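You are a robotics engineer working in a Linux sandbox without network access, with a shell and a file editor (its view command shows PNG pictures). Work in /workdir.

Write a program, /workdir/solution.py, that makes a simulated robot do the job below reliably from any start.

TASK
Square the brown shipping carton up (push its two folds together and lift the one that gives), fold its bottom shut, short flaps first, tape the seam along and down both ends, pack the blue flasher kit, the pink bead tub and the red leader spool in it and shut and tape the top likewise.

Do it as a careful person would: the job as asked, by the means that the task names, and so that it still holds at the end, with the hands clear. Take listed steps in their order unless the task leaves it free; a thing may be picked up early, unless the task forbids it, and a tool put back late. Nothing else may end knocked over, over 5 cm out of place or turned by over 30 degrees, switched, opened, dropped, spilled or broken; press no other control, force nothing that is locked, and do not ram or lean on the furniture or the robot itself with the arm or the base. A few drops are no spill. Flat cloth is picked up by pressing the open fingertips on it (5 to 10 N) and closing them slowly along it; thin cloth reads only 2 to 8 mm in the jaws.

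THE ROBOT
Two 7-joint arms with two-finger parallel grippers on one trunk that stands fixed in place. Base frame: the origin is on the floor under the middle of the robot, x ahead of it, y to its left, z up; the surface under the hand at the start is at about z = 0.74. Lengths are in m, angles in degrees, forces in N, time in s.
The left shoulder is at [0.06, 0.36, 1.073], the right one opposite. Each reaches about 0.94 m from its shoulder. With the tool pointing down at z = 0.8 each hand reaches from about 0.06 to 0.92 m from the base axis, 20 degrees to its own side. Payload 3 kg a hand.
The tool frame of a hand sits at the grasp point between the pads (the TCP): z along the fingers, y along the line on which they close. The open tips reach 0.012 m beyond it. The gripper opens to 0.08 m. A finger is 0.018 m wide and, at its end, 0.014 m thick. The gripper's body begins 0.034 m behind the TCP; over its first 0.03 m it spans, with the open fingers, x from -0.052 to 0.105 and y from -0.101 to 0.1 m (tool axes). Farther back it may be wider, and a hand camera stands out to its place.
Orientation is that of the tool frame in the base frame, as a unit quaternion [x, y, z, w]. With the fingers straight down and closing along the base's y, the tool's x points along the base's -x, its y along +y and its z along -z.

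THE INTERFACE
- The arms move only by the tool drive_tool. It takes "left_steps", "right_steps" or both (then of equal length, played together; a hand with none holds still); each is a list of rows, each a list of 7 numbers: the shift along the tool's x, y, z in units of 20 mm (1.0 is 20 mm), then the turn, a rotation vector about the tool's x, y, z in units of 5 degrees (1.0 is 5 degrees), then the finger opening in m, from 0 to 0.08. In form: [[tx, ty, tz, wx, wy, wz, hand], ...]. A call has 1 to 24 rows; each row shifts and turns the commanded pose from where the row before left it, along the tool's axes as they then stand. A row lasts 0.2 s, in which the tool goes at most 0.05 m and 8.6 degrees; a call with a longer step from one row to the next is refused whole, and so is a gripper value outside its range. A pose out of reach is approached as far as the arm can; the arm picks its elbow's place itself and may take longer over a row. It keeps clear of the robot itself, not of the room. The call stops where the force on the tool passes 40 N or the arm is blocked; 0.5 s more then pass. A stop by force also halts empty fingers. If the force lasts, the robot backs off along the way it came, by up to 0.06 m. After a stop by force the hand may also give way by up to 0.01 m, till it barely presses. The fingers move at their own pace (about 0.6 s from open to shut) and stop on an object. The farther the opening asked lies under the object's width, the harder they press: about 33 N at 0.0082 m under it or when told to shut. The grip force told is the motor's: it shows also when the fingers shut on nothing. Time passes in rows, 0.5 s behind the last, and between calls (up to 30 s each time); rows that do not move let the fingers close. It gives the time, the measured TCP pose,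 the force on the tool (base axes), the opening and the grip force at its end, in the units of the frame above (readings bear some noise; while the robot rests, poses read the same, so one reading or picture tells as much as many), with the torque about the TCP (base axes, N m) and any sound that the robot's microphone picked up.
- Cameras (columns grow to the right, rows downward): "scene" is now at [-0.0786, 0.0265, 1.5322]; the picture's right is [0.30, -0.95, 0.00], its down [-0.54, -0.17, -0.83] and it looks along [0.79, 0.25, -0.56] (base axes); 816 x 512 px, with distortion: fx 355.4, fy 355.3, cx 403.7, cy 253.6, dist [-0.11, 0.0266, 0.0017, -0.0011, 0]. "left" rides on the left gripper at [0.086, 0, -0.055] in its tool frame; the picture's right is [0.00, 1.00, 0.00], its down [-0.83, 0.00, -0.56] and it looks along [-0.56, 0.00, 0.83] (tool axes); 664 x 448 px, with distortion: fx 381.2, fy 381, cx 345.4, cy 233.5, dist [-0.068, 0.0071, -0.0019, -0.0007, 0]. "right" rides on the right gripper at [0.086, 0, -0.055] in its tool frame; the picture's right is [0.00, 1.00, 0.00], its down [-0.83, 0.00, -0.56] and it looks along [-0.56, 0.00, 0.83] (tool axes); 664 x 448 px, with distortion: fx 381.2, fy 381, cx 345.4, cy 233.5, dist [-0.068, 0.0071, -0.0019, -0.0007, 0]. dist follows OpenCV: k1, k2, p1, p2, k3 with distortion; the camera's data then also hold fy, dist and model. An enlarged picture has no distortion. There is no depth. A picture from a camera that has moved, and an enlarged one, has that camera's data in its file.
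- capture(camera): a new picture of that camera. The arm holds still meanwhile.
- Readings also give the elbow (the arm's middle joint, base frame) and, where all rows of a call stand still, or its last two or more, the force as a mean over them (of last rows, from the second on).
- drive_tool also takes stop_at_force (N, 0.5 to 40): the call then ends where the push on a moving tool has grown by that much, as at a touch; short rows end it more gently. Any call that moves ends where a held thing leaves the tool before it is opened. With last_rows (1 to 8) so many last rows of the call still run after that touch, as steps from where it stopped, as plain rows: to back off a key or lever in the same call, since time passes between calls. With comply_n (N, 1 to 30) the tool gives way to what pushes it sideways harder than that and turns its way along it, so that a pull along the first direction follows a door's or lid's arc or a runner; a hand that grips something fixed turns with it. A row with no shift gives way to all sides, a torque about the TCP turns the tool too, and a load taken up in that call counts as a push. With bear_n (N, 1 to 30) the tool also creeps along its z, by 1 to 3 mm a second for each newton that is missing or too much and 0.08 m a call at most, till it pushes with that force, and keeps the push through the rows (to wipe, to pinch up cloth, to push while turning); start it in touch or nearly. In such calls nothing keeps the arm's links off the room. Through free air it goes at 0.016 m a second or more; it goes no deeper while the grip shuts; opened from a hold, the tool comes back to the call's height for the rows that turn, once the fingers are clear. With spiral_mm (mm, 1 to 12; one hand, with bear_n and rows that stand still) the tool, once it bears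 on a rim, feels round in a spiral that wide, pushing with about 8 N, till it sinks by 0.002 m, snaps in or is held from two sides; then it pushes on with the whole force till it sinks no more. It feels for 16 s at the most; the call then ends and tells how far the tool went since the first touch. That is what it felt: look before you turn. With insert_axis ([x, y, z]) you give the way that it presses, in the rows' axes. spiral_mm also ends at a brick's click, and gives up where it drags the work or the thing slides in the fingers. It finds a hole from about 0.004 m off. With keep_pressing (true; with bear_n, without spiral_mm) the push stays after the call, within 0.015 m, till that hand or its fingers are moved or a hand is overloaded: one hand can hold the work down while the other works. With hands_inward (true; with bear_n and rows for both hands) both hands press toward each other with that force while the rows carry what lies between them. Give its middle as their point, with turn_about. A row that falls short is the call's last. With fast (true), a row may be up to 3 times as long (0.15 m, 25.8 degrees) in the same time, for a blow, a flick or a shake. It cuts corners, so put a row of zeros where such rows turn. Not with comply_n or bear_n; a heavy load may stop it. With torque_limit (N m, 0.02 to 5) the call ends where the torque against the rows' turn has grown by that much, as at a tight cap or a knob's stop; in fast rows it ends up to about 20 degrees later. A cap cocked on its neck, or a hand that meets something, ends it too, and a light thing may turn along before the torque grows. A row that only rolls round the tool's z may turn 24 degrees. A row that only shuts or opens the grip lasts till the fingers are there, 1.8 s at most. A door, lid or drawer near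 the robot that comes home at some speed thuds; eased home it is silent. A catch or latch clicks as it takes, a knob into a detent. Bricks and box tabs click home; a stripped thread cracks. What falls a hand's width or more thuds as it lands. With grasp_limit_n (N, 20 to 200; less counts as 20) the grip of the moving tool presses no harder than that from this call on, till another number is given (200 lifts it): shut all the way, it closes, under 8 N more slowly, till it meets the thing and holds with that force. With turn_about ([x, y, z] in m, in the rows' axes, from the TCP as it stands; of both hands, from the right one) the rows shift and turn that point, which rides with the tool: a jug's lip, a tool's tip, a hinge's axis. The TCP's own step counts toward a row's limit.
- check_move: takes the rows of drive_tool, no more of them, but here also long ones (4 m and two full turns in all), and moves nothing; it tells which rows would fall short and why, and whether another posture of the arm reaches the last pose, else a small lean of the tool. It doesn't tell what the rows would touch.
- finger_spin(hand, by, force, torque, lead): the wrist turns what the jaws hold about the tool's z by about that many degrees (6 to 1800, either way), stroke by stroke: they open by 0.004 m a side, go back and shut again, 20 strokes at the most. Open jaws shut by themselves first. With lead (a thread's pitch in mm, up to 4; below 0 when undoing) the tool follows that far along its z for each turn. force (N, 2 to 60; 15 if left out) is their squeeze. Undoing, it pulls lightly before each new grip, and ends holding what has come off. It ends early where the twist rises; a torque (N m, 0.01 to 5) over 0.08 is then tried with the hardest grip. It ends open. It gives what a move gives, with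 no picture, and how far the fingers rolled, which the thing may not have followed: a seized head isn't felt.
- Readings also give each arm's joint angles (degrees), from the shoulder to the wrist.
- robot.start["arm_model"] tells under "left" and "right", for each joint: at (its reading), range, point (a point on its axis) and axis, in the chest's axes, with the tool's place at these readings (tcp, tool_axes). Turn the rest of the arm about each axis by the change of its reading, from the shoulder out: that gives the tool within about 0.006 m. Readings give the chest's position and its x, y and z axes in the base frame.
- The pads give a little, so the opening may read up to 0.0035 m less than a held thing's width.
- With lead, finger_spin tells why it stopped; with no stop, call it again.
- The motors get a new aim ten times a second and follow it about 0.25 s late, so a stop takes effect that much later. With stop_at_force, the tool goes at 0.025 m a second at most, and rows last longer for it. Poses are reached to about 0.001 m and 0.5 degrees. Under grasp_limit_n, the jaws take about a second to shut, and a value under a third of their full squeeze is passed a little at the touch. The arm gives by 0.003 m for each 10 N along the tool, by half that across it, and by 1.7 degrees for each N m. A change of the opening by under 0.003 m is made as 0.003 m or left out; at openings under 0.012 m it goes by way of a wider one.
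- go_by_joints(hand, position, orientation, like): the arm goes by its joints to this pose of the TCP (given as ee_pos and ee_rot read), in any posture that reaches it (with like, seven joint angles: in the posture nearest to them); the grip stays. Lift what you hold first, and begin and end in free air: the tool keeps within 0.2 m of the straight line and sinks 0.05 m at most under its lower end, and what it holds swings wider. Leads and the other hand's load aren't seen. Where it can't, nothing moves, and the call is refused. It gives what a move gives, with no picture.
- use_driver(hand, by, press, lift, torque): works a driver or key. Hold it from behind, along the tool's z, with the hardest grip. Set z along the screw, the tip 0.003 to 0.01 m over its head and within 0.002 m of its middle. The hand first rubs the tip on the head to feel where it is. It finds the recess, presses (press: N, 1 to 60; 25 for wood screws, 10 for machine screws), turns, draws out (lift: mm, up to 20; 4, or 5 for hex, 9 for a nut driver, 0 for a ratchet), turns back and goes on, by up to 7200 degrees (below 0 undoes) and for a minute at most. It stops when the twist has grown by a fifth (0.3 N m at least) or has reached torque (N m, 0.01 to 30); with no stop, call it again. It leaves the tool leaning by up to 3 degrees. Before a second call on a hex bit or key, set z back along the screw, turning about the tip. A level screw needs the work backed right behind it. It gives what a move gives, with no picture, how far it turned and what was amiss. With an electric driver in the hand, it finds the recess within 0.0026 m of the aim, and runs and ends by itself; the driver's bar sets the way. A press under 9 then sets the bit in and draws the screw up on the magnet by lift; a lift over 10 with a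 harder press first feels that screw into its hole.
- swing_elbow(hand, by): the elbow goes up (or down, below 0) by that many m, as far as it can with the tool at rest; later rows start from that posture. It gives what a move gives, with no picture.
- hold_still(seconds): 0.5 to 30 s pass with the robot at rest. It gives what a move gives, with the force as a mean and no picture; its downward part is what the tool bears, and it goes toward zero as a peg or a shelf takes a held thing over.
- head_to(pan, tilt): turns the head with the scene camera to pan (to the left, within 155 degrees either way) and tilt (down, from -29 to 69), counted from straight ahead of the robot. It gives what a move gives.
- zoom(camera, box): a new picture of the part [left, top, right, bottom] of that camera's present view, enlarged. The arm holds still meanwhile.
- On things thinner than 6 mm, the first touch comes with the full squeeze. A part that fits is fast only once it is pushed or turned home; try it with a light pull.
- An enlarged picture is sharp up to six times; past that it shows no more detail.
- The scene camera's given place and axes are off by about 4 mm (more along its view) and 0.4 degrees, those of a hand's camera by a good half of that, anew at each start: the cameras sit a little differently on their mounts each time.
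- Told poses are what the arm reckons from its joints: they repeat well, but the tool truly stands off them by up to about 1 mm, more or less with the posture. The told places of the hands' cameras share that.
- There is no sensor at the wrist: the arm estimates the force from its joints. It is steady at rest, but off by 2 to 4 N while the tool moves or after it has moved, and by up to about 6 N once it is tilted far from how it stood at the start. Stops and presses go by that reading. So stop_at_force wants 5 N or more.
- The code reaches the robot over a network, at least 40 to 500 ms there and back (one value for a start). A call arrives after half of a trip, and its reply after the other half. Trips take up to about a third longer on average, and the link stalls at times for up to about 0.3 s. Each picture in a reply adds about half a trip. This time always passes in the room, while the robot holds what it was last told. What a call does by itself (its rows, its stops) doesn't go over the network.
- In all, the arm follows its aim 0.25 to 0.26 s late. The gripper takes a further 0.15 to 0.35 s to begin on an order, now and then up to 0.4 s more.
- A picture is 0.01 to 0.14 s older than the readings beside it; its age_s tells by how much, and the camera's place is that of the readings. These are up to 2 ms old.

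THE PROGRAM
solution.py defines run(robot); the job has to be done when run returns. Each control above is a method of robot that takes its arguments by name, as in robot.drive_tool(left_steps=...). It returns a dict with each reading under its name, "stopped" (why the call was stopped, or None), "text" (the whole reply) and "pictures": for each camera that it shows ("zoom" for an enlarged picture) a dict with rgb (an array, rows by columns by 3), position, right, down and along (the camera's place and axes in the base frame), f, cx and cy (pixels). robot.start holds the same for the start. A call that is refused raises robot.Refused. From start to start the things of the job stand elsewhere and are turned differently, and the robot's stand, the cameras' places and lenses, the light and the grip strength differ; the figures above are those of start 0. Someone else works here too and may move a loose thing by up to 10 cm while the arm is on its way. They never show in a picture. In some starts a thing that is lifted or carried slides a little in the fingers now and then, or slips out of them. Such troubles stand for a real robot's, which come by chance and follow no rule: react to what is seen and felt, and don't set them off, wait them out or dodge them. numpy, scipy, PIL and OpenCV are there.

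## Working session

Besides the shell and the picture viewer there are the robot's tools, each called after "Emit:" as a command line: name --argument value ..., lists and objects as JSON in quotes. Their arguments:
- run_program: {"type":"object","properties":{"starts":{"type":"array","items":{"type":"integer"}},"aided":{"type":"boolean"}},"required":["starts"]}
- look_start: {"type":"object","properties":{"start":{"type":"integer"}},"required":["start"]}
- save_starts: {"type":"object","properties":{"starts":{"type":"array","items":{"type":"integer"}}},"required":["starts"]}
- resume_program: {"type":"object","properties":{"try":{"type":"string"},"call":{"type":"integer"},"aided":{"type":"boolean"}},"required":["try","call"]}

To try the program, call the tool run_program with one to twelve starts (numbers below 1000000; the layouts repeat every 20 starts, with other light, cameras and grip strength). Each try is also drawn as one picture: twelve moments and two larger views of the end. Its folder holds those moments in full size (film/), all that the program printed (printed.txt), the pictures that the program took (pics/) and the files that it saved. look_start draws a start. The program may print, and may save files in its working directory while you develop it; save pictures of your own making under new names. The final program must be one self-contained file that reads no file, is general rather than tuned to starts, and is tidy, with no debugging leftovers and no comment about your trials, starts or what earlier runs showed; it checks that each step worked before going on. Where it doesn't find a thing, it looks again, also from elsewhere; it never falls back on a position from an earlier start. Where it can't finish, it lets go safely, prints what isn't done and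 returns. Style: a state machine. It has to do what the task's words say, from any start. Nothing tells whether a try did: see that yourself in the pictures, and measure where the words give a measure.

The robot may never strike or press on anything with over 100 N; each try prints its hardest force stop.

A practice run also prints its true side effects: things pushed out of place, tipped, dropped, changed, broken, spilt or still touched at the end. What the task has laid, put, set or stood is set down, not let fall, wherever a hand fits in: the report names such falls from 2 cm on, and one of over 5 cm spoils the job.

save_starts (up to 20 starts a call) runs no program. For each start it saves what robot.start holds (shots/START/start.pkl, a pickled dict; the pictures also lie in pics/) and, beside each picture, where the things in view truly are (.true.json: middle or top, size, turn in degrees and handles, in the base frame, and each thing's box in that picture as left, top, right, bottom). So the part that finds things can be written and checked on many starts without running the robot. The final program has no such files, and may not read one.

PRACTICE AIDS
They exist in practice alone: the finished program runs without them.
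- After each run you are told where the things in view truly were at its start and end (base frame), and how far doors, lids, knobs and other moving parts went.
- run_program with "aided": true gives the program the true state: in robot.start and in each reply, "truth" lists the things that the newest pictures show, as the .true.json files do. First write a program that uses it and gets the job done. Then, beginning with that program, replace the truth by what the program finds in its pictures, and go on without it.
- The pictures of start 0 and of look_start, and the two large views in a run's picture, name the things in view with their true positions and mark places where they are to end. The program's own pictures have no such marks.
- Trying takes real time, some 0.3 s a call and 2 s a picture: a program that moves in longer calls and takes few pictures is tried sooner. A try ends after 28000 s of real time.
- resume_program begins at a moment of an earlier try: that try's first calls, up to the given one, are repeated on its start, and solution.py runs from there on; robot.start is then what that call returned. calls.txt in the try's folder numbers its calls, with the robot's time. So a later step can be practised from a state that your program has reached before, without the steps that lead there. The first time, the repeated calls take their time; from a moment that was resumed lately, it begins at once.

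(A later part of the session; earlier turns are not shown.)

```bash
cd /workdir; cat src/b_vision.py
```

```text
# ---------------------------------------------------------------- seeing

# Colours as (log red/green, log blue/green, tolerance), counted from the colour of the table's mat.
MAT = ((0.0, 0.0, 0.14),)
BOARD_BROWN = ((0.43, -0.22, 0.2),)
TAPE_ORANGE = ((0.63, -0.58, 0.25),)
RED = ((1.15, 0.0, 0.35), (0.75, 0.0, 0.2))
BLUE = ((-0.2, 0.55, 0.3), (0.02, 0.38, 0.14))
PINK = ((1.05, 0.48, 0.25), (0.66, 0.3, 0.17))
WHITE = ((0.22, 0.08, 0.11),)

CAMERAS = ("left", "right", "scene")
PLAY = {"left": np.repeat([0.0017, 0.003], 3), "right": np.repeat([0.0017, 0.003], 3), "scene": np.repeat([0.004, 0.007], 3)}  # m, rad


class View:
    """A picture without distortion, as colours, and the camera that took it."""

    def __init__(self, camera, picture, shrink=1):
        self.camera = camera
        self.position = np.array(picture["position"], float)
        self.axes = np.array([picture[k] for k in ("right", "down", "along")], float)
        self.focal = np.array([picture["f"], picture.get("fy", picture["f"])])
        self.centre = np.array([picture["cx"], picture["cy"]])
        K = np.array([[self.focal[0], 0, self.centre[0]], [0, self.focal[1], self.centre[1]], [0, 0, 1]])
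        rgb = cv2.undistort(np.ascontiguousarray(picture["rgb"]), K, np.array(picture.get("dist", [0] * 5), float))
        rgb = cv2.resize(rgb, None, fx=1 / shrink, fy=1 / shrink, interpolation=cv2.INTER_AREA)
        self.focal, self.centre = self.focal / shrink, (self.centre + 0.5) / shrink - 0.5
        light = np.log(cv2.GaussianBlur(rgb.astype(np.float32), (0, 0), 0.6) + 4)
        chroma = light[..., [0, 2]] - light[..., [1]]
        green = (chroma.sum(-1) < -0.2) & (chroma[..., 0] < 0.1)
        self.chroma = chroma - (np.median(chroma[green], 0) if green.mean() > 0.01 else -0.17)
        self.tint = np.linalg.norm(self.chroma, axis=-1).astype(np.float32)
        self.size = np.array(rgb.shape[1::-1])
        self.maps = {}

    def remounted(self, error):
        """The same picture from a camera that is shifted and turned by error, in its own axes."""
        view = copy.copy(self)
        view.position, view.axes = self.position - error[:3] @ self.axes, Rot.from_rotvec(error[3:]).as_matrix() @ self.axes
        return view

    def shows(self, colours):
        """For each pixel, from 0 to 1, how well it has one of the colours."""
        if colours not in self.maps:
            off = np.min([np.linalg.norm(self.chroma - c[:2], axis=-1) / c[2] for c in colours], 0)
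            self.maps[colours] = np.clip(2.5 - 2 * off, 0, 1).astype(np.float32)
        return self.maps[colours]

    def local(self, points):
        return (points - self.position) @ self.axes.T

    def pixel(self, local):
        return local[..., :2] / np.maximum(local[..., 2:], 0.005) * self.focal + self.centre

    def project(self, points):
        return self.pixel(self.local(points))


def sample(image, pixels, outside=0.0):
    """An image's values at a two-dimensional array of pixels."""
    return cv2.remap(image, pixels.astype(np.float32), None, cv2.INTER_LINEAR, borderValue=outside)


def block(corner, *edges):
    return corner + np.array(list(itertools.product((0, 1), repeat=3))) @ np.array(edges)


def drum(centre, radius, axis):
    """The rims of a cylinder from centre to centre + axis."""
    across = unit(np.cross(axis, [1, 2, 3]))
    turns = np.arange(24)[:, None] * math.pi / 12
    rim = centre + 1.005 * radius * (np.cos(turns) * across + np.sin(turns) * np.cross(unit(axis), across))
    return np.vstack([rim, rim + axis])


def carton_solids(stance, skew, near, far, left, right):
    """Walls and flaps; the angles are those of the flaps on the upper end, or on the near end if the carton lies."""
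    across = INNER_W * np.array([-cos(skew), sin(skew), 0])
    corners = [INNER_L * X - across, -INNER_L * X - across, -INNER_L * X + across, INNER_L * X + across]
    solids = []
    for k, angle in enumerate((far, right, near, left)):
        along = corners[(k + 1) % 4] - corners[k]
        gap, crease = SLOT * unit(along), WALL / 2 - (SHORT_DROP if k % 2 else 0)
        out = np.array([-along[1], along[0], 0]) / np.linalg.norm(along)
        solids.append(block(corners[k] - crease * Z, along, 2 * crease * Z, BOARD * out))
        for end, fold in ((Z, angle), (-Z, 90 if stance == "top" else 0)):
            normal = out * cos(fold) + end * sin(fold)
            solids.append(block(corners[k] + gap + crease * end + BOARD / 2 * (out - normal), along - 2 * gap,
                                FLAP * (end * cos(fold) - out * sin(fold)), BOARD * normal))
    if stance in HINGE:
        return [s + (WALL / 2 + (FLAP - 0.001 if stance == "bottom" else 0)) * Z for s in solids]
    return [(s + across)[:, [0, 2, 1]] + BOARD * Z for s in solids]


def gun_solids():
    """The roll and the handle."""
    section = [(-0.0165 + y * a, 0.028 + z * b) for y in (-1, 1) for z in (-1, 1) for a, b in ((0.011, 0.013), (0.007, 0.017))]
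    return [drum(GUN_ROLL + 0.0045 * Z, 0.0535, 0.0485 * Z), np.array([(x, y, z) for x in (-0.151, -0.025) for y, z in section])]


def flipped_gun_solids():
    """The gun with its side plate up, leaning toward the handle's end."""
    plate = np.array([(-0.041, -0.03, 0), (-0.041, 0.023, 0), (0.066, 0.022, 0), (0.066, -0.033, 0), (0.137, -0.055, 0), (0.143, -0.046, 0)])
    solids = [*gun_solids(), plate[:4], plate[2:], drum(GUN_ROLLER + 0.004 * Z, ROLLER_RADIUS, 0.05 * Z)]
    return [s @ (rot(Y, -3.5) @ rot(X, 180)).T + 0.055 * Z for s in solids]


@dataclass(frozen=True)
class Model:
    """A thing in one of its stances. solids(*form) are convex bodies in its own frame; form is a list of angles."""
    stance: str
    solids: object
    colours: tuple
    height: float
    radius: float
    headings: tuple = (0,)
    forms: tuple = ((),)
    marks: tuple = ()   # the colours that tell it from things of its shape
    width: float = 0.0  # between the fingers
    round: bool = False

    def bodies(self, pose):
        """The solids in the room, for a pose (x, y, heading, *form)."""
        R = np.array([[cos(pose[2]), sin(pose[2]), 0], [-sin(pose[2]), cos(pose[2]), 0], Z])
        return [s @ R + spot(*pose[:2]) for s in self.solids(*pose[3:])]


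@dataclass
class Sighting:
    """A model laid over the pictures; fit is the share of its outline that agrees with them."""
    model: Model
    pose: np.ndarray
    fit: float

    @property
    def place(self):
        return Place(spot(*self.pose[:2]), heading(self.pose[2]))

    @property
    def skew(self):
        return self.pose[3]

    @property
    def long_flaps(self):
        return self.pose[4:6]

    @property
    def short_flaps(self):
        return self.pose[6:8]

    @property
    def board(self):
        """Points all over the walls and flaps of a carton."""
        shares = np.array(list(itertools.product(np.linspace(0, 1, 20), np.linspace(0, 1, 10))))
        return np.vstack([b[0] + shares @ (b[[4, 2]] - b[0]) for b in self.model.bodies(self.pose)])


def outline(view, bodies):
    """The bodies' projected hulls, as indices into their stacked corners, and the pixels that they cover."""
    local = view.local(np.vstack(bodies))
    pixels, first = view.pixel(local).astype(np.float32), np.cumsum([0, *map(len, bodies)])
    hulls = [a + cv2.convexHull(pixels[a:b], returnPoints=False)[:, 0] for a, b in zip(first, first[1:]) if local[a:b, 2].min() > 0.005]
    mask = np.zeros(view.size[::-1], np.uint8)
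    for hull in hulls:
        cv2.fillConvexPoly(mask, (pixels[hull] * 16).astype(np.int32), 1, shift=4)
    return hulls, mask


def climb(model, views, pose, rounds):
    """Change the pose while that makes the model cover more of its colours and less of anything else."""
    gains = [view.shows(model.colours) * 1.3 - view.shows(MAT) * 0.7 - 0.3 for view in views]

    def cover(p):
        bodies = model.bodies(p)
        masks = [outline(view, bodies)[1] for view in views]
        return sum(cv2.mean(gain, mask)[0] * cv2.countNonZero(mask) for gain, mask in zip(gains, masks))

    pose = np.array(pose, float)
    best, stride = cover(pose), np.array([model.radius / 4, model.radius / 4, 12, *[24] * (len(pose) - 3)])
    for _ in range(rounds):
        for k in [*range(len(pose))] * 2:
            for way in (1, -1):
                while (score := cover(trial := pose + way * stride * (np.arange(len(pose)) == k))) > best + 0.002 * abs(best):
                    pose, best = trial, score
        stride /= 2
    return pose, best


def edge_points(model, view, pose, reach):
    """Points of the model's outline as pairs of corners with a share, and how far out of it the picture's edge lies."""
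    bodies = model.bodies(pose)
    corners = np.vstack(bodies)
    hulls, mask = outline(view, bodies)
    pixels = view.project(corners)
    found = [(i, j, (k + 0.5) / count) for hull in hulls for i, j in zip(hull, np.roll(hull, -1))
             for count in [min(60, round(np.linalg.norm(pixels[j] - pixels[i]) / 5 + 0.2))] for k in range(count)]
    if not found:
        return None
    i, j, share = map(np.array, zip(*found))
    at = view.project(corners[i] + share[:, None] * (corners[j] - corners[i]))
    normal = (pixels[j] - pixels[i])[:, ::-1] * [1, -1]
    normal /= np.linalg.norm(normal, axis=1)[:, None]
    free = sample(mask, at[:, None] + np.array([[2.5], [4]]) * normal[:, None], 1).max(1) == 0

    def across(image, offsets):
        return sample(image, at[:, None] + offsets[..., None] * normal[:, None])

    offsets = np.arange(-reach - 3, reach + 4.0)
    mat, own = across(view.shows(MAT), offsets), across(view.shows(model.colours), offsets)
    rise = (mat[:, 4:-2] - mat[:, 2:-4]) * mat[:, 6:] * np.maximum(own[:, :-6], own[:, 1:-5])
    rough = offsets[3:-3][np.argmax(rise * (1 - 0.3 * np.abs(offsets[3:-3]) / reach), 1)]
    tint = across(view.tint, rough[:, None] + np.arange(-3.75, 2, 0.5))
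    inside = np.maximum(tint[:, :3].mean(1, keepdims=True), 0.25)
    offset = rough - 4 + 0.5 * np.clip(2.5 * tint / inside - 0.85, 0, 1).sum(1)
    telling = free & (np.minimum(mat + own, 1)[:, [0, -1]].min(1) > 0.4)
    return [v[telling] for v in (i, j, share, normal, offset, rise.max(1) > 0.25)]


def refine(model, views, pose, play=0.5):
    """Move the model's outline onto the pictures' edges, granting the cameras that share of their mounts' play.

    Tells the pose, the share of the outline that agrees with the pictures, and the errors of the mounts.
    """
    n = len(pose)
    nudge = np.array([1e-4, 1e-4, *[0.1] * (n - 2)])
    spread = np.concatenate([[0.05, 0.05, 20], [10] * (n - 3), *(play * PLAY[c] for c in CAMERAS)])
    state, agree = np.zeros(len(spread)), []
    for reach in (12, 8, 6, 4, 4):
        now = pose + state[:n]
        corners = [np.vstack(model.bodies(p)) for p in (now, *(now + np.diag(nudge)))]
        H, g, agree = np.diag(spread ** -2.0), -state / spread ** 2, []
        for view in views:
            mount = n + 6 * CAMERAS.index(view.camera) + np.arange(6)
            view = view.remounted(state[mount])
            if not (points := edge_points(model, view, now, reach)):
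                continue
            i, j, share, normal, offset, seen = points
            q, *nudged = [view.local(v[i] + share[:, None] * (v[j] - v[i])) for v in corners]
            moves = [(v - q) / d for v, d in zip(nudged, nudge)] + [0 * q + a for a in np.eye(3)] + [np.cross(a, q) for a in np.eye(3)]
            slope = normal * view.focal / q[:, 2:]
            slope = np.column_stack([slope, -(slope * q[:, :2]).sum(1) / q[:, 2]])
            J = np.zeros((len(q), len(state)))
            J[:, :n], J[:, mount] = np.split(np.einsum("kpa,pa->pk", np.array(moves), slope), [n], 1)
            weight = seen / (1 + (3 * offset / reach) ** 2) / 2.5 ** 2
            H += J.T @ (weight[:, None] * J)
            g += J.T @ (weight * offset)
            agree += list(seen & (np.abs(offset) < 2.5))
        state += np.linalg.solve(H, g)
    return pose + state[:n], sum(agree) / (len(agree) + 5), dict(zip(CAMERAS, state[n:].reshape(3, 6)))


def plan_view(views, colours, z):
    """Over the table's grid, at a height: in how many of the views each point has the colours, and in how many it lies."""
    pixels = [view.project(GRID + z * Z) for view in views]
    return (sum(sample(view.shows(colours), p) for view, p in zip(views, pixels)),
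            sum(((p > 0) & (p < view.size - 1)).all(-1) for view, p in zip(views, pixels)))


def bare_table(views):
    return plan_view(views, MAT, 0)[0] > 0.5


def likely_spots(model, views, count):
    """Where the views show a patch of the model's colours with mat around it, the likeliest first."""
    shown, seen = plan_view(views, model.marks or model.colours, model.height * 0.6)
    patch = shown / np.maximum(seen, 1) if model.marks else (shown / len(views)) ** 3
    size = model.radius / CELL
    score = cv2.GaussianBlur(patch, (0, 0), 0.5 * size) * cv2.GaussianBlur(1.0 * bare_table(views), (0, 0), 1.5 * size) ** 2
    peaks = (score == cv2.dilate(score, np.ones((7, 7)))) & (score > 0.003)
    return GRID[peaks][np.argsort(-score[peaks])[:count], :2]


def coverage(view, bodies, colours):
    """The share of the bodies' picture that has the colours."""
    return cv2.mean(view.shows(colours), outline(view, bodies)[1])[0]


def sight(model, views, pose):
    """The model fitted from a first guess."""
    pose, fit, _ = refine(model, views, climb(model, views, pose, 4)[0])
    marked = max(coverage(view, model.bodies(pose), model.marks or model.colours) for view in views)
    return Sighting(model, pose, fit * min(1, marked / 0.1))


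def search(models, views):
    """The best fit of any of a thing's models anywhere on the table, or None."""
    found = []
    for model in models:
        for at in likely_spots(model, views, 8 if model.marks else 1):
            for form in model.forms:
                start = max((climb(model, views, [*at, h, *form], 1) for h in model.headings), key=lambda climbed: climbed[1])[0]
                found.append(sight(model, views, start))
    enough = max([GOOD_FIT, *(seen.fit - 0.06 for seen in found)])
    return max((seen for seen in found if seen.fit > enough), key=lambda seen: climb(seen.model, views, seen.pose, 0)[1], default=None)


def table_corner(views):
    """The x at which the table begins, and the y at which it ends on the right."""
    bare, xs, ys = bare_table(views), GRID[:, 0, 0], GRID[0, :, 1]
    front = xs[np.argmax(np.convolve(bare[:, np.abs(ys + 0.1) < 0.3].mean(1) > 0.5, np.ones(4))[3:] == 4)]
    return front, ys[np.argmax(bare[np.abs(xs - front - 0.14) < 0.11].mean(0) > 0.3)]


def tape_gaps(views, box, hinge):
    """The length without tape on the left wall, along the seam and on the right wall: tape is more orange than the board beside it."""
    top, depths = hinge + BOARD / 2, np.arange(0.008, 0.04, 0.002)
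    gaps = []
    for normal, line in ((box.u, [box(OUT_L, 0, top - d) for d in depths]), (Z, [box(u, 0, top) for u in np.arange(-0.106, 0.107, 0.002)]),
                         (-box.u, [box(-OUT_L, 0, top - d) for d in depths])):
        view = max(views, key=lambda v: normal @ unit(v.position - line[len(line) // 2]))
        points = np.array(line) + np.array([-0.008, 0.008, -0.05, 0.05])[:, None, None] * box.w
        orange = sample((view.chroma @ [1, -1]).astype(np.float32), view.project(points))
        gaps.append(0.002 * np.sum(orange[:2].min(0) < np.median(orange[2:]) + 0.25))
    return gaps


def within(place, length, width):
    """The grid's cells in a rectangle: a range along u, and one along w."""
    u, w = (GRID - place.at) @ place.u, (GRID - place.at) @ place.w
    return (length[0] < u) & (u < length[1]) & (width[0] < w) & (w < width[1])


def search_inside(models, views, box):
    """The best fit of a thing's models in the open carton, on its floor or on the kit, as the model and its foot; or None."""
    found, inside = [], within(box, (-INNER_L, INNER_L), (-INNER_W, INNER_W))
    for model, level in itertools.product(models, (2 * BOARD, 2 * BOARD + 0.03)):
        patch = cv2.GaussianBlur(plan_view(views, model.marks, level + model.height)[0], (0, 0), 0.7 * model.radius / CELL)
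        at = GRID[inside][np.argmax(patch[inside])]
        lifted = replace(model, solids=lambda: [s + level * Z for s in model.solids()])
        pose, score = max((climb(lifted, views, [*at[:2], h], 4) for h in model.headings), key=lambda climbed: climbed[1])
        if any(coverage(view, lifted.bodies(pose), model.colours) > 0.45 and coverage(view, lifted.bodies(pose), model.marks) > 0.06 for view in views):
            found.append((score, model, spot(*pose[:2]) + level * Z))
    return max(found, key=lambda fit: fit[0])[1:] if found else None


GOOD_FIT = 0.62
CELL = 0.005
GRID = np.stack(np.meshgrid(np.arange(0.15, 1.0, CELL), np.arange(-0.85, 0.6, CELL), TABLE, indexing="ij"), -1)[:, :, 0]

CARDBOARD = BOARD_BROWN + TAPE_ORANGE
FLAP_FORMS = ((90, 0, 0, 0, 0), (90, 0, 0, 65, 65), (90, 50, 50, 88, 88), (90, 90, 90, 90, 90))
CARTON = {
    "lying": Model("lying", lambda skew: carton_solids("lying", np.clip(skew, 2, 150), 0, 0, 0, 0), CARDBOARD, 0.05, 0.15,
                   (70, 110), ((2,), (90,))),
    "bottom": Model("bottom", partial(carton_solids, "bottom"), CARDBOARD, 0.18, 0.12, (40, 90), FLAP_FORMS),
    "side": Model("side", lambda: carton_solids("side", 90, 90, 90, 90, 90), CARDBOARD, 0.15, 0.12, (90,)),
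    "top": Model("top", partial(carton_solids, "top"), CARDBOARD, 0.11, 0.12, (40, 90), (*FLAP_FORMS, (90, -50, -50, 0, 0))),
}
GUN = Model("flat", gun_solids, TAPE_ORANGE + RED, 0.05, 0.06, tuple(range(0, 360, 30)), marks=TAPE_ORANGE)
FLIPPED_GUN = replace(GUN, stance="flipped", solids=flipped_gun_solids, colours=GUN.colours + WHITE)


def brick_models(length, width, height, marks):
    return [Model(stance, lambda w=w, h=h: [block(np.array([-length, -w, 0]) / 2, length * X, w * Y, h * Z)], marks + WHITE, h, 0.04,
                  (0, 45, 90, 135), marks=marks, width=w) for stance, w, h in (("flat", width, height), ("on edge", height, width))]


def drum_models(radius, height, marks):
    model = partial(Model, colours=marks + WHITE, radius=radius, marks=marks, width=2 * radius, round=True)
    return [model("upright", lambda: [drum(np.zeros(3), radius, height * Z)], height=height),
            model("rolling", lambda: [drum(np.array([-height / 2, 0, radius]), radius, height * X)], height=2 * radius,
                  headings=(0, 45, 90, 135))]


ITEMS = {
    "blue flasher kit": brick_models(0.12, 0.05, 0.03, BLUE),
    "pink bead tub": drum_models(0.0255, 0.034, PINK),
    "red leader spool": drum_models(0.028, 0.032, RED),
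}


class Eyes:
    """Takes the pictures, allowing for how the cameras truly sit on their mounts."""

    def __init__(self, arms):
        self.arms = arms
        self.mounts = dict.fromkeys(CAMERAS, np.zeros(6))
        self.middle = spot(0.5, -0.08)
        self.views, self.reading = [], None
        arms.call("head_to", pan=0, tilt=50)
        self.overview = self.capture("scene")

    def capture(self, camera, shrink=1):
        """A new view; one from close by is shrunk, for the models are not true to a fraction of a millimetre."""
        return View(camera, self.arms.call("capture", camera=camera)["pictures"][camera], shrink).remounted(self.mounts[camera])

    def zoom(self, at, radius):
        """The scene camera's picture of that much around a point."""
        whole = self.overview
        half = whole.size * min(0.5, radius * whole.focal[0] / whole.local(at)[2] / whole.size[0])
        corner = np.clip(whole.project(at) - half, 0, whole.size - 2 * half)
        reply = self.arms.call("zoom", camera="scene", box=np.r_[corner, corner + 2 * half].astype(int).tolist())
        return View("scene", reply["pictures"]["zoom"]).remounted(self.mounts["scene"])

    def stand_back(self, hand, aside=0.0):
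        """Take the hand high up on its own side of the work, with its camera on it."""
        out = SIDE[hand] * Y
        self.arms.go_by_joints(hand, self.middle + aside * Y + 0.29 * out + 0.41 * Z, tool(leaning(-out, 10), out))

    def look(self, aside=0.0):
        """The work as all three cameras see it."""
        if aside or self.reading is not self.arms.reading:
            self.arms.rise()
            for hand in sorted(HANDS, key=lambda h: -SIDE[h] * aside):
                self.stand_back(hand, aside)
            centre = spot(self.middle[0] + 0.04, -0.04 + aside) + 0.04 * Z
            self.views = [self.capture("left"), self.capture("right"), self.zoom(centre, 0.5 + abs(aside))]
            self.reading = None if aside else self.arms.reading
        return self.views

    def find(self, name, models):
        """Look for a thing, if need be also from further to the left and to the right."""
        for aside in (0.0, 0.15, -0.15):
            if seen := search(models, self.look(aside)):
                return seen
        raise Stuck(f"the {name} is nowhere to be seen")

    def calibrate(self, seen, earlier):
        """Find the errors of the mounts from a thing that all cameras see, in the earlier views too if it lay there then."""
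        _, fit, errors = refine(seen.model, earlier + self.views, seen.pose, 1.0)
        if fit < 0.9:
            _, _, errors = refine(seen.model, self.views, seen.pose, 1.0)
        self.mounts = errors
        self.views = [view.remounted(errors[view.camera]) for view in self.views]
```

```bash
cd /workdir; cat src/c_skills.py
```

```text
# ---------------------------------------------------------------- handling the carton

def steps(start, end, size):
    """Values from just after start to end, at most size apart."""
    return np.linspace(start, end, math.ceil(abs(end - start) / size) + 1)[1:]


def raised(pose, by):
    return (pose[0] + by * Z, *pose[1:])


def press(arms, hand, pose, force, deepest=0.02):
    """Lower the hand along pose(depth) until it bears down with that force; tells the depth."""
    depth, free = 0.0, min(arms.force(hand)[2], 3)
    while (missing := force + free - arms.force(hand)[2]) > 1.5:
        depth += min(0.005, missing / 3000)
        if depth > deepest:
            raise Trouble("there is nothing to press on")
        arms.move(hand, pose(depth), step=0.003)
    return depth


def descend(arms, hand, pose):
    """Go gently down to a pose that should be free."""
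    if arms.move(hand, pose, step=0.01, stop_at_force=10):
        raise Blocked(f"something is under the {hand} hand")


def grasp(arms, hand, pose, widths, force):
    """Go down around a thing, from just over it, and shut the fingers on it; widths are the least and the most it can measure."""
    arms.move(hand, (*raised(pose, 0.04), min(0.08, widths[1] + 0.024)))
    descend(arms, hand, pose)
    arms.grip(hand, 0.0, grasp_limit_n=force)
    arms.wait(0.7)
    if not widths[0] < arms.width(hand) < widths[1]:
        arms.grip(hand, min(0.08, arms.width(hand) + 0.02))
        raise Trouble("the fingers did not shut on what they should")


def draw_away(arms, hand, pose, by, force):
    """Move a thing over the table: with the fingertips pressed on it at a pose, or between the fingers if there is no force."""
    arms.move(hand, (*raised(pose, 0.25), 0.02 if force else 0.08))
    descend(arms, hand, raised(pose, 0.01 if force else 0.04))
    if force:
        press(arms, hand, lambda d: raised(pose, 0.008 - d), force, 0.025)
    else:
        grasp(arms, hand, pose, ITEM_WIDTHS, 20)
    arms.move(hand, arms.shifted(hand, by), step=0.01)
    arms.grip(hand, 0.02 if force else 0.08)
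    arms.move(hand, arms.shifted(hand, 0.08 * Z), step=0.02)


def drag(arms, flat, end):
    """Press the open fingertips of both hands on the flat carton and draw it to another place."""
    def on(side, z, place=flat):
        return place(0.115 * side - INNER_W, 0, 0.024 + z), tool(-Z, side * place.u), 0.07

    arms.both(on, [0.13])
    arms.both(on, [0.012], step=0.025)
    arms.both(on, [0], step=0.003)
    depth = {side: press(arms, hand, lambda d: on(side, -d), 6) for hand, side in SIDE.items()}
    arms.both(lambda s, k: on(s, -depth[s], flat.toward(end, k)), steps(0, 1, 0.06))
    arms.both(partial(on, place=end), [0.06])


def upper_crease(tube, angle):
    """The inside of the lying carton's upper right crease, when its short walls stand at that angle."""
    return tube(-INNER_L - 2 * INNER_W * cos(angle), 0, BOARD + 2 * INNER_W * sin(angle))


def corner_at(tube, point, tilt):
    """The open right hand across the creases, with the tip of its right finger at a point."""
    R = tool(leaning(tube.u, tilt), -tube.w)
    return point - R @ [0, -0.0175, 0.012], R, 0.035


def open_carton(arms, flat, skew, higher):
    """Push the two folds together, lift the right one and take it past square, so that the walls stay upright.

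    The folds only give when the fingertips push on them at the height of their creases.
    """
    u = flat.u

    def on_fold(side, angle, gap=None, z=0.0):
        inward = np.interp(angle, [8, 30, 84], [0.011, 0.004, 0.002]) if gap is None else -gap
        if side < 0:
            return corner_at(flat, upper_crease(flat, angle) + inward * u + (z + higher + np.interp(angle, [2, 8], [0, 0.002])) * Z, 10)
        R = tool(leaning(-u, np.interp(angle, [40, 58, 80], [7, 18, 33])), u)
        return flat(INNER_L - inward, 0, z + np.interp(angle, [40, 58, 80], [0.0048, 0.009, 0.016])) - R @ [-0.009, 0, 0.012], R, 0.04

    def on_top(angle, depth):
        return corner_at(flat, upper_crease(flat, angle) + 0.002 * u + (0.002 - depth) * Z, 4)

    start = skew if skew > 8 else 2
    arms.both(lambda s, z: on_fold(s, start, 0.012, z), [0.13, 0.04])
    if arms.both(lambda s, z: on_fold(s, start, 0.012, z), [0], step=0.007, stop_at_force=12):
        raise Trouble("the carton is under the fingers")
    arms.both(on_fold, [start], step=0.003)
    arms.go(right=on_fold(-1, max(start, 8)), step=0.003)
    arms.both(on_fold, [a for a in (*steps(8, 34, 1.5), *steps(34, 84, 2.5)) if a > start])
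    arms.go(right=on_top(84, 0), turn=2)
    depth = press(arms, "right", lambda d: on_top(84, d), 18)
    arms.go(left=[arms.shifted("left", 0.02 * u + 0.04 * Z), (flat(0.22, 0.03, 0.25), tool(-Z, u))])
    bend(arms, on_top, depth, 84, 133.5)


def bend(arms, on_top, depth, start, peak):
    """Take the walls to the peak angle with the hand that presses on the top, and let them come back."""
    def eased(angle):
        return on_top(angle, depth - np.interp(abs(angle - 90), [12, 32], [0, 0.005]))

    arms.go(right=[eased(a) for a in steps(start, peak, 3)])
    arms.wait(5)
    arms.go(right=[on_top(a, depth - 0.012) for a in steps(peak, 90, 4)])
    arms.go(right=arms.shifted("right", 0.08 * Z))


def square_up(arms, tube, skew, peak):
    """Bend the lying carton's walls to the peak angle by pressing on its top."""
    def on_top(angle, depth):
        return corner_at(tube, upper_crease(tube, angle) + (0.01 if peak > 90 else 0.165) * tube.u + (0.005 - depth) * Z, 0)

    arms.go(right=on_top(skew, -0.1))
    arms.go(right=on_top(skew, 0), step=0.025)
    depth = press(arms, "right", lambda d: on_top(skew, d), 16)
    bend(arms, on_top, depth, skew, peak)


def pinch(side, middle, u, half, tilt, lean):
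    """Shut fingers on an end wall, tipped toward it by tilt; lean turns the hand about the line between the hands."""
    w, out = np.cross(u, Z), side * u
    R = tool(leaning(w, lean) * cos(tilt) - out * sin(tilt), -w * cos(lean) - Z * sin(lean))
    return tip_on(R, middle + half * out, out) + 0.014 * sin(tilt) * leaning(w, lean), R, 0.0


def carry(arms, hold, beside, shares):
    """Take the carton by its end walls and move it: hold(side, share of the way, half gap) tells the hands' poses.

    The hands come from, and go to, just over beside(side, share).
    """
    tight = OUT_L - 0.0025
    arms.both(lambda s, _: raised(beside(s, 0), 0.07), [0])
    arms.both(lambda s, _: hold(s, 0, 0.128), [0])
    arms.both(lambda s, _: hold(s, 0, tight), [0], step=0.004)
    arms.both(lambda s, k: raised(hold(s, k, tight), min(0.002, 0.03 * k)), shares)
    arms.both(lambda s, _: hold(s, 1, tight), [0], step=0.002)
    arms.both(lambda s, _: hold(s, 1, 0.128), [0], step=0.005)
    arms.both(lambda s, _: raised(beside(s, 1), 0.07), [0])


def tip_over(arms, grip, edge, end, turn, lean):
    """Tip the carton by a quarter turn over one of its lower edges, which glides to end meanwhile."""
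    def hold(side, share, half):
        place = edge.toward(end, share)
        Q = rot(Z, azimuth(place.u) - azimuth(edge.u)) @ rot(edge.u, turn * share)
        return pinch(side, place.at + Q @ (grip - edge.at), place.u, half, 65, lean - turn * share)

    carry(arms, hold, partial(hold, half=0.16), steps(0, 1, 0.03))


def slide(arms, box, end, hinge):
    """Turn and slide the carton with its upper flaps folded in."""
    def hold(side, share, half, nearer=0.0):
        place = box.toward(end, share)
        return pinch(side, place(0, 0.035 - nearer, hinge - 0.012), place.u, half, *((24, 20) if side > 0 else (18, -38)))

    carry(arms, hold, lambda side, share: hold(side, share, 0.132, 0.05 if side > 0 else 0), steps(0, 1, 0.05))


def flap_push(R, crease, out, angle, radius, clear=0.0):
    """Shut fingers on the outside of a flap that stands at angle (inward from upright) on its crease."""
    normal = out * cos(angle) + Z * sin(angle)
    point = crease + radius * (Z * cos(angle) - out * sin(angle)) + (BOARD / 2 + clear) * normal
    return tip_on(R, point, normal), R, 0.0


def fold_short_flaps(arms, box, hinge, angles):
    """Fold both short flaps in together, and well past level, so that they spring back less.

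    The two pushes keep the carton in place; a hand whose flap is folded already backs the wall instead at first.
    """
    folded = dict(zip((1, -1), angles > 30))

    def push(side, angle, clear=0.0):
        R = tool(leaning(-side * box.u, np.interp(angle, [60, 90, 115], [45, 55, 45])), -box.w)
        return flap_push(R, box(side * HALF_L, -0.006 * side, hinge - SHORT_DROP), side * box.u, angle,
                         np.interp(angle, [60, 90, 115], [0.06, 0.042, 0.034]), clear)

    def first(side, angle, clear=0.0):
        return raised(push(side, 0, clear), -0.068) if folded[side] else push(side, angle, clear)

    arms.both(lambda s, _: raised(push(s, 0, 0.03), 0.07), [0])
    arms.both(lambda s, _: first(s, 0, 0.012), [0])
    arms.both(first, [0, *steps(0, 60, 4)])
    if any(folded.values()):
        arms.both(lambda s, a: push(s, a, 0.003) if folded[s] else push(s, 60), [0, 30, 60], step=0.015)
    arms.both(push, steps(60, 118, 4))
    arms.wait(5)
    arms.both(lambda s, a: push(s, a, 0.003), steps(118, 50, 6))
    arms.go(arms.shifted("left", 0.09 * Z + 0.05 * box.u), arms.shifted("right", 0.09 * Z - 0.05 * box.u))


def fold_long_flaps(arms, box, hinge, angles):
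    """The right hand turns the far long flap in by its end, which also keeps the carton in place.

    The left hand holds the short flaps down until they are under that flap, and then folds the near one.
    """
    def by_end(angle, opening=0.0, back=0.0):
        up = Z * cos(angle) - box.w * sin(angle)
        R = tool(box.u * sin(80) - up * cos(80), up)
        return box(-0.1, HALF_W, hinge) + 0.055 * up - back * R[:, 2], R, opening

    def on_short_flaps(z, w=0.003):
        R = tool(leaning(box.w, 20), box.w)
        return box(0, w, hinge + z) - R @ [-0.009, 0, 0.012], R, 0.08

    def near(angle, clear=0.0):
        return flap_push(tool(leaning(box.w, 20), box.u), box(-0.02, -HALF_W, hinge), -box.w, angle, 0.063, clear)

    def far(angle, clear=0.0):
        return flap_push(tool(leaning(box.u, 55), box.u), box(-0.09, HALF_W, hinge), box.w, angle, 0.06, clear)

    outside, start = np.clip(angles, -16, 38) - [10, 0]
    arms.go([on_short_flaps(0.2), on_short_flaps(0.11)], [raised(by_end(start, 0.06, 0.08), 0.08), by_end(start, 0.06, 0.05)])
    arms.go(right=by_end(start, 0.06), step=0.015)
    arms.grip("right", 0.0, grasp_limit_n=25)
    arms.wait(0.7)
    if arms.width("right") < 0.0008:
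        raise Trouble("the fingers missed the far flap")
    arms.go(left=on_short_flaps(0.04))
    arms.go(left=on_short_flaps(-0.0075), step=0.006)
    arms.go(right=[by_end(a) for a in steps(start, 42, 4)])
    arms.go(left=on_short_flaps(0.008), step=0.005)
    arms.go(left=[on_short_flaps(0.033, -0.002), on_short_flaps(0.12, -0.05)])
    arms.go(right=[by_end(a) for a in steps(42, 60, 4)])
    arms.go(left=[raised(near(outside, 0.012), 0.06), near(outside, 0.012)])
    arms.go(left=[near(a) for a in steps(outside, 45, 4)])
    arms.go(left=[*(near(a) for a in steps(45, 90, 4)), near(90, -0.004)])
    arms.go(right=[by_end(a) for a in steps(60, 42, 6)])
    arms.grip("right", 0.025)
    arms.go(right=by_end(42, 0.025, 0.04), step=0.015)
    arms.go(right=[raised(by_end(42, 0.0, 0.04), 0.05), raised(far(30, 0.005), 0.02), far(30, 0.005)])
    arms.go(right=[far(a) for a in steps(30, 90, 5)])
    arms.wait(5)
    arms.both(lambda s, a: (near if s > 0 else far)(a, 0.003), steps(90, 36, 6))
    arms.go(arms.shifted("left", 0.1 * Z - 0.03 * box.w), arms.shifted("right", 0.1 * Z - 0.05 * box.u))


def long_flap_hand(box, side):
    """Axes and outward direction for working both long flaps at once: the left hand has the near one."""
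    return tool(leaning(-side * box.u, 20), side * box.u), -side * box.w


def spread_long_flaps(arms, box, hinge):
    """Bend both long flaps outward, so that a hand fits into the carton."""
    def push(side, angle, clear=0.0):
        R, out = long_flap_hand(box, side)
        normal = -out * cos(angle) + Z * sin(angle)
        point = box(0.025 * side, 0, hinge) + out * HALF_W + 0.06 * (Z * cos(angle) + out * sin(angle))
        return tip_on(R, point + (BOARD / 2 + clear) * normal, normal), R, 0.0

    arms.both(lambda s, _: (push(s, 0, 0.008)[0] + 0.07 * Z, *push(s, 0)[1:]), [0])
    arms.both(lambda s, _: push(s, 0, 0.008), [0])
    arms.both(push, steps(-4, 40, 4))
    arms.both(push, steps(40, 92, 4))
    arms.wait(4)
    arms.both(lambda s, a: push(s, a, 0.003), steps(92, 30, 6))
    arms.go(arms.shifted("left", 0.1 * Z), arms.shifted("right", 0.1 * Z))


def raise_long_flaps(arms, box, hinge):
    """Push the spread long flaps back by their edges, until they stay about upright."""
    def push(side, angle, clear=0.0):
        R, out = long_flap_hand(box, side)
        edge = box(0.025 * side, 0, hinge) + out * (HALF_W + FLAP * sin(angle)) + Z * FLAP * cos(angle)
        return edge + out * (0.016 + clear) - 0.014 * Z - 0.012 * R[:, 2], R, 0.0

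    arms.both(lambda s, _: (push(s, 65, 0.008)[0] + 0.1 * Z, *push(s, 0)[1:]), [0])
    arms.both(lambda s, _: push(s, 65, 0.008), [0])
    arms.both(push, steps(65, 0, 4))
    arms.both(lambda s, a: push(s, a, 0.004), steps(0, 40, 6))
    arms.go(arms.shifted("left", 0.08 * Z), arms.shifted("right", 0.08 * Z))


# ---------------------------------------------------------------- taping

def gun_axes(gun):
    return rot(Z, azimuth(gun.u))


HANDLE_WIDTHS = (0.016, 0.028)
GUN_HOLD = tool(leaning(X, 18), -X)  # the handle rests against the hand camera, so that the nose cannot droop
ELBOW_OUT = (-45, 55, 65, 65, 20, 110, 75)  # joint angles that keep the right arm away from the left one as it begins to tape


def gun_grasp(gun, z=0.0):
    return gun(z=GUN_HEIGHT + z) + gun_axes(gun) @ GUN_GRIP, gun_axes(gun) @ GUN_HOLD


def over_gun(gun, z):
    """The open hand upright over the handle, where its camera shows both handle and roll."""
    return gun_grasp(gun, z)[0], gun_axes(gun) @ DOWN, 0.08


def take_gun(arms, gun, lift):
    grasp(arms, "right", gun_grasp(gun), HANDLE_WIDTHS, 200)
    arms.go(right=gun_grasp(gun, lift), step=0.03)


def lay_gun(arms, end, lift, via):
    arms.go(right=[arms.shifted("right", max(0, gun_grasp(end, lift)[0][2] - arms.aim["right"][0][2]) * Z),
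                   gun_grasp(via, lift), gun_grasp(end, 0.015)], step=0.03, turn=6)
    arms.go(right=gun_grasp(end), step=0.005)
    arms.grip("right", 0.05)
    arms.go(right=gun_grasp(end, 0.15))


def end_grasp(gun, flipped, way):
    """The hand on the handle's end, with its camera toward the nose (way 1) or away from it (way -1)."""
    at = gun.at + gun_axes(gun) @ (GUN_END * [1, -1 if flipped else 1, 1]) + (0.02 if flipped else GUN_HEIGHT) * Z
    return at, tool(leaning(way * gun.u, 15), way * gun.u)


def hang_gun(arms, gun, flipped, way):
    """Raise the gun on its nose, the handle turning between the fingers, until it leans toward lying on its side plate."""
    p, R = end_grasp(gun, flipped, way)
    nose = (p + GUN_SWING * gun.u - SHOULDER["right"]) * [1, 1, 0]
    nearer = np.clip(np.linalg.norm(nose), 0.4, 0.62) * unit(nose) - nose
    grasp(arms, "right", (p, R), HANDLE_WIDTHS, 20)
    arms.go(right=[(p + GUN_SWING * ((1 - cos(a)) * gun.u + sin(a) * Z) + nearer * a / 90, R) for a in steps(0, 100 if flipped else 75, 4)])


def lay_hanging_gun(arms, end, camera, lift):
    """Carry the hanging gun to a place, stand it on its nose and let it down on its side plate; camera is 1 toward the nose, or -1."""
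    def on_arc(angle):
        at = end(z=GUN_HEIGHT * cos(angle) + 0.004) + gun_axes(end) @ GUN_END + GUN_SWING * ((1 - cos(angle)) * end.u + sin(angle) * Z)
        return at, tool(leaning(end.u, np.interp(angle, [20, 70], [0, 25])), camera * end.u)

    arms.go(right=[arms.shifted("right", lift * Z), raised(on_arc(90), lift), raised(on_arc(90), 0.01)], step=0.025, turn=5)
    arms.go(right=[on_arc(a) for a in steps(90, 0, 3)])
    arms.grip("right", 0.05)
    arms.go(right=raised(on_arc(0), 0.15))


def tape_seam(arms, box, hinge, firmer=0.0):
    """Roll the tape up one end wall, along the seam and down the other end wall, and cut it there.

    The roller is pressed on the walls by twisting the hand. A weak grip yields to that, so it has to go on twisting.
    """
    top, t, length = hinge + BOARD / 2, -box.u, 2 * OUT_L
    in_hand = GUN_ROLLER - GUN_GRIP
    twist = np.interp(arms.reading["right_grip_force"], [21, 26, 32], [15, 6, 0]) + firmer

    def gun(along, z, lean, twisted=0.0, aside=0.0):
        """The roller's middle from the seam's start; lean tips the handle back."""
        G = tool(box.w, t * sin(lean) - Z * cos(lean))
        return box(OUT_L - along, aside, top + z) - G @ in_hand, rot(box.w, -twisted) @ G @ GUN_HOLD, 0.0

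    def roll(*path, step=0.005, turn=2.0):
        arms.sounds.clear()
        arms.go(right=[gun(*p) for p in path], step=step, turn=turn)

    def on_both_flaps(z, opening):
        return box(-0.03, 0, top + 0.012 + z), tool(-Z, rot(Z, -10) @ t), opening

    def on_near_flap(z):
        R = tool(rot(box.w, -12) @ leaning(box.w, 27), -box.w)
        return box(0, -0.06, top + z) - R @ [0.009, 0, 0.012], R, 0.0

    arms.go_by_joints("right", *gun(0.01, 0.25 - top, 0, 0, 0.17)[:2], like=ELBOW_OUT)
    arms.go(left=[on_both_flaps(0.2, 0.06), on_both_flaps(0.11, 0.06)])
    arms.go(left=on_both_flaps(0.06, 0.06))
    arms.go(left=on_both_flaps(0.02, 0.06), step=0.008)
    arms.go(left=[on_both_flaps(0.008, 0.035), on_both_flaps(-0.012, 0.035)], step=0.003)
    arms.go(right=[gun(0.01, 0.25 - top, 0, 0, 0.17), gun(-0.04, 0.03, 4, 0, 0.03), gun(-0.03, -TAPE_DOWN, 4)], step=0.03, turn=6)
    roll((-0.008, -TAPE_DOWN, 4), (-0.008, -TAPE_DOWN, 4, 3 + 0.4 * twist), (-0.008, 0.002, 4, 3.5 + twist), step=0.004, turn=1)
    clear = ROLLER_RADIUS + 0.006 + 0.0006 * twist
    roll((-0.008, clear - 0.008, 4, 3), (0.008, clear, 4))
    depth = press(arms, "right", lambda d: gun(0.008, clear - d, 4), 11, 0.03)
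    in_hand = in_hand + (clear - depth - 0.0075) * X  # the gun does not always sit alike in the fingers
    roll((0.03, 0.008, 0))
    p, R = arms.aim["left"]
    arms.go(left=[(p + 0.045 * Z, R), (p + 0.06 * Z - 0.09 * box.w, R), on_near_flap(0.04), on_near_flap(0.008)])
    arms.go(left=on_near_flap(-0.006), step=0.003)
    arms.raise_elbow("right")  # this turns the shoulder's housing out of the handle's way
    roll((0.12, 0.008, -10), (length - 0.03, 0.0065, -45), (length - 0.005, 0.006, -60), step=0.007, turn=4)
    wall, low = length + ROLLER_RADIUS - 0.004, -TAPE_DOWN + 0.0004 * twist
    high = -0.015 - 0.0005 * firmer  # under the ledge at which the long flaps end, where the roller would catch
    roll((length + 0.005, 0.006, -60), (length + 0.014, 0.002, -60), (length + 0.014, -0.009, -60), (wall, high, -60),
         (wall, high, -60, -2 - 0.5 * twist), turn=1)
    roll((wall, low, -60, -2.5 - twist), step=0.004)
    for lean in (-50, -46, -42, -38, -34):
        roll((wall, low, lean, -2 - twist), turn=4)
        if "snap" in arms.sounds:
            break
    roll((wall, low, lean), (length + 0.05, -0.04, -35), step=0.01, turn=4)
    arms.go(on_near_flap(0.14), gun(length + 0.03, 0.05, -20, 0, 0.05), step=0.03, turn=6)


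# ---------------------------------------------------------------- packing

PACK_TILT = 25
ITEM_WIDTHS = (0.025, 0.064)
CARRY_HEIGHT = 0.21


def item_grasp(model, at, toward, z=0.0):
    """The left hand on a thing, tipped toward its camera's side so that the camera clears the carton's rim."""
    R = tool(leaning(toward, PACK_TILT), toward)
    offset = 0.0 if model.round else 0.014
    tips = 0.018 if model.stance == "rolling" else model.height - 0.017
    return at + offset * toward + (tips + z) * Z - 0.012 * R[:, 2], R


def grasp_directions(seen, views):
    """The ways to turn the hand for a thing, those with the most room for the fingers, the hand and the wrist first."""
    at, half = seen.place.at, seen.model.width / 2
    taken = ~bare_table(views) & (plan_view(views, MAT, 0)[1] > 0) & (GRID[..., 0] > table_corner(views)[0])
    tall = cv2.morphologyEx(taken.astype(np.uint8), cv2.MORPH_OPEN, np.ones((15, 15)))

    def cost(toward):
        hand = Place(at, toward)
        fingers = within(hand, (-0.02, 0.02), (-half - 0.026, half + 0.026)) & ~within(hand, (-1, 1), (-half - 0.008, half + 0.008))
        body = within(hand, (-0.09, 0.02), (-0.11, 0.11)) | within(hand, (-0.17, 0.1), (-0.05, 0.05))
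        return 4 * taken[fingers].mean() + 4 * tall[body].mean() + (wrap(azimuth(toward) - 170) / 180) ** 2

    turns = range(0, 360, 15 if seen.model.stance == "upright" else 180)
    return sorted((heading(seen.pose[2] + turn) for turn in turns), key=cost)


def lower_item(arms, model, at, toward, lift=CARRY_HEIGHT):
    """Carry the thing in the left hand over a point, lower it until it rests, let it go and lift the hand out."""
    def above(z):
        return item_grasp(model, at, toward, z)

    arms.go(left=[arms.shifted("left", max(0, above(lift)[0][2] - arms.aim["left"][0][2]) * Z), above(lift)], step=0.03)
    arms.go(left=above(min(lift, 0.11)), step=0.015)
    if not arms.go(left=above(0.042), step=0.005, stop_at_force=7):
        arms.go(left=above(-0.003), step=0.002, stop_at_force=7)
    arms.grip("left", min(0.08, arms.width("left") + 0.017))
    arms.go(left=above(CARRY_HEIGHT + 0.03), step=0.02)
```

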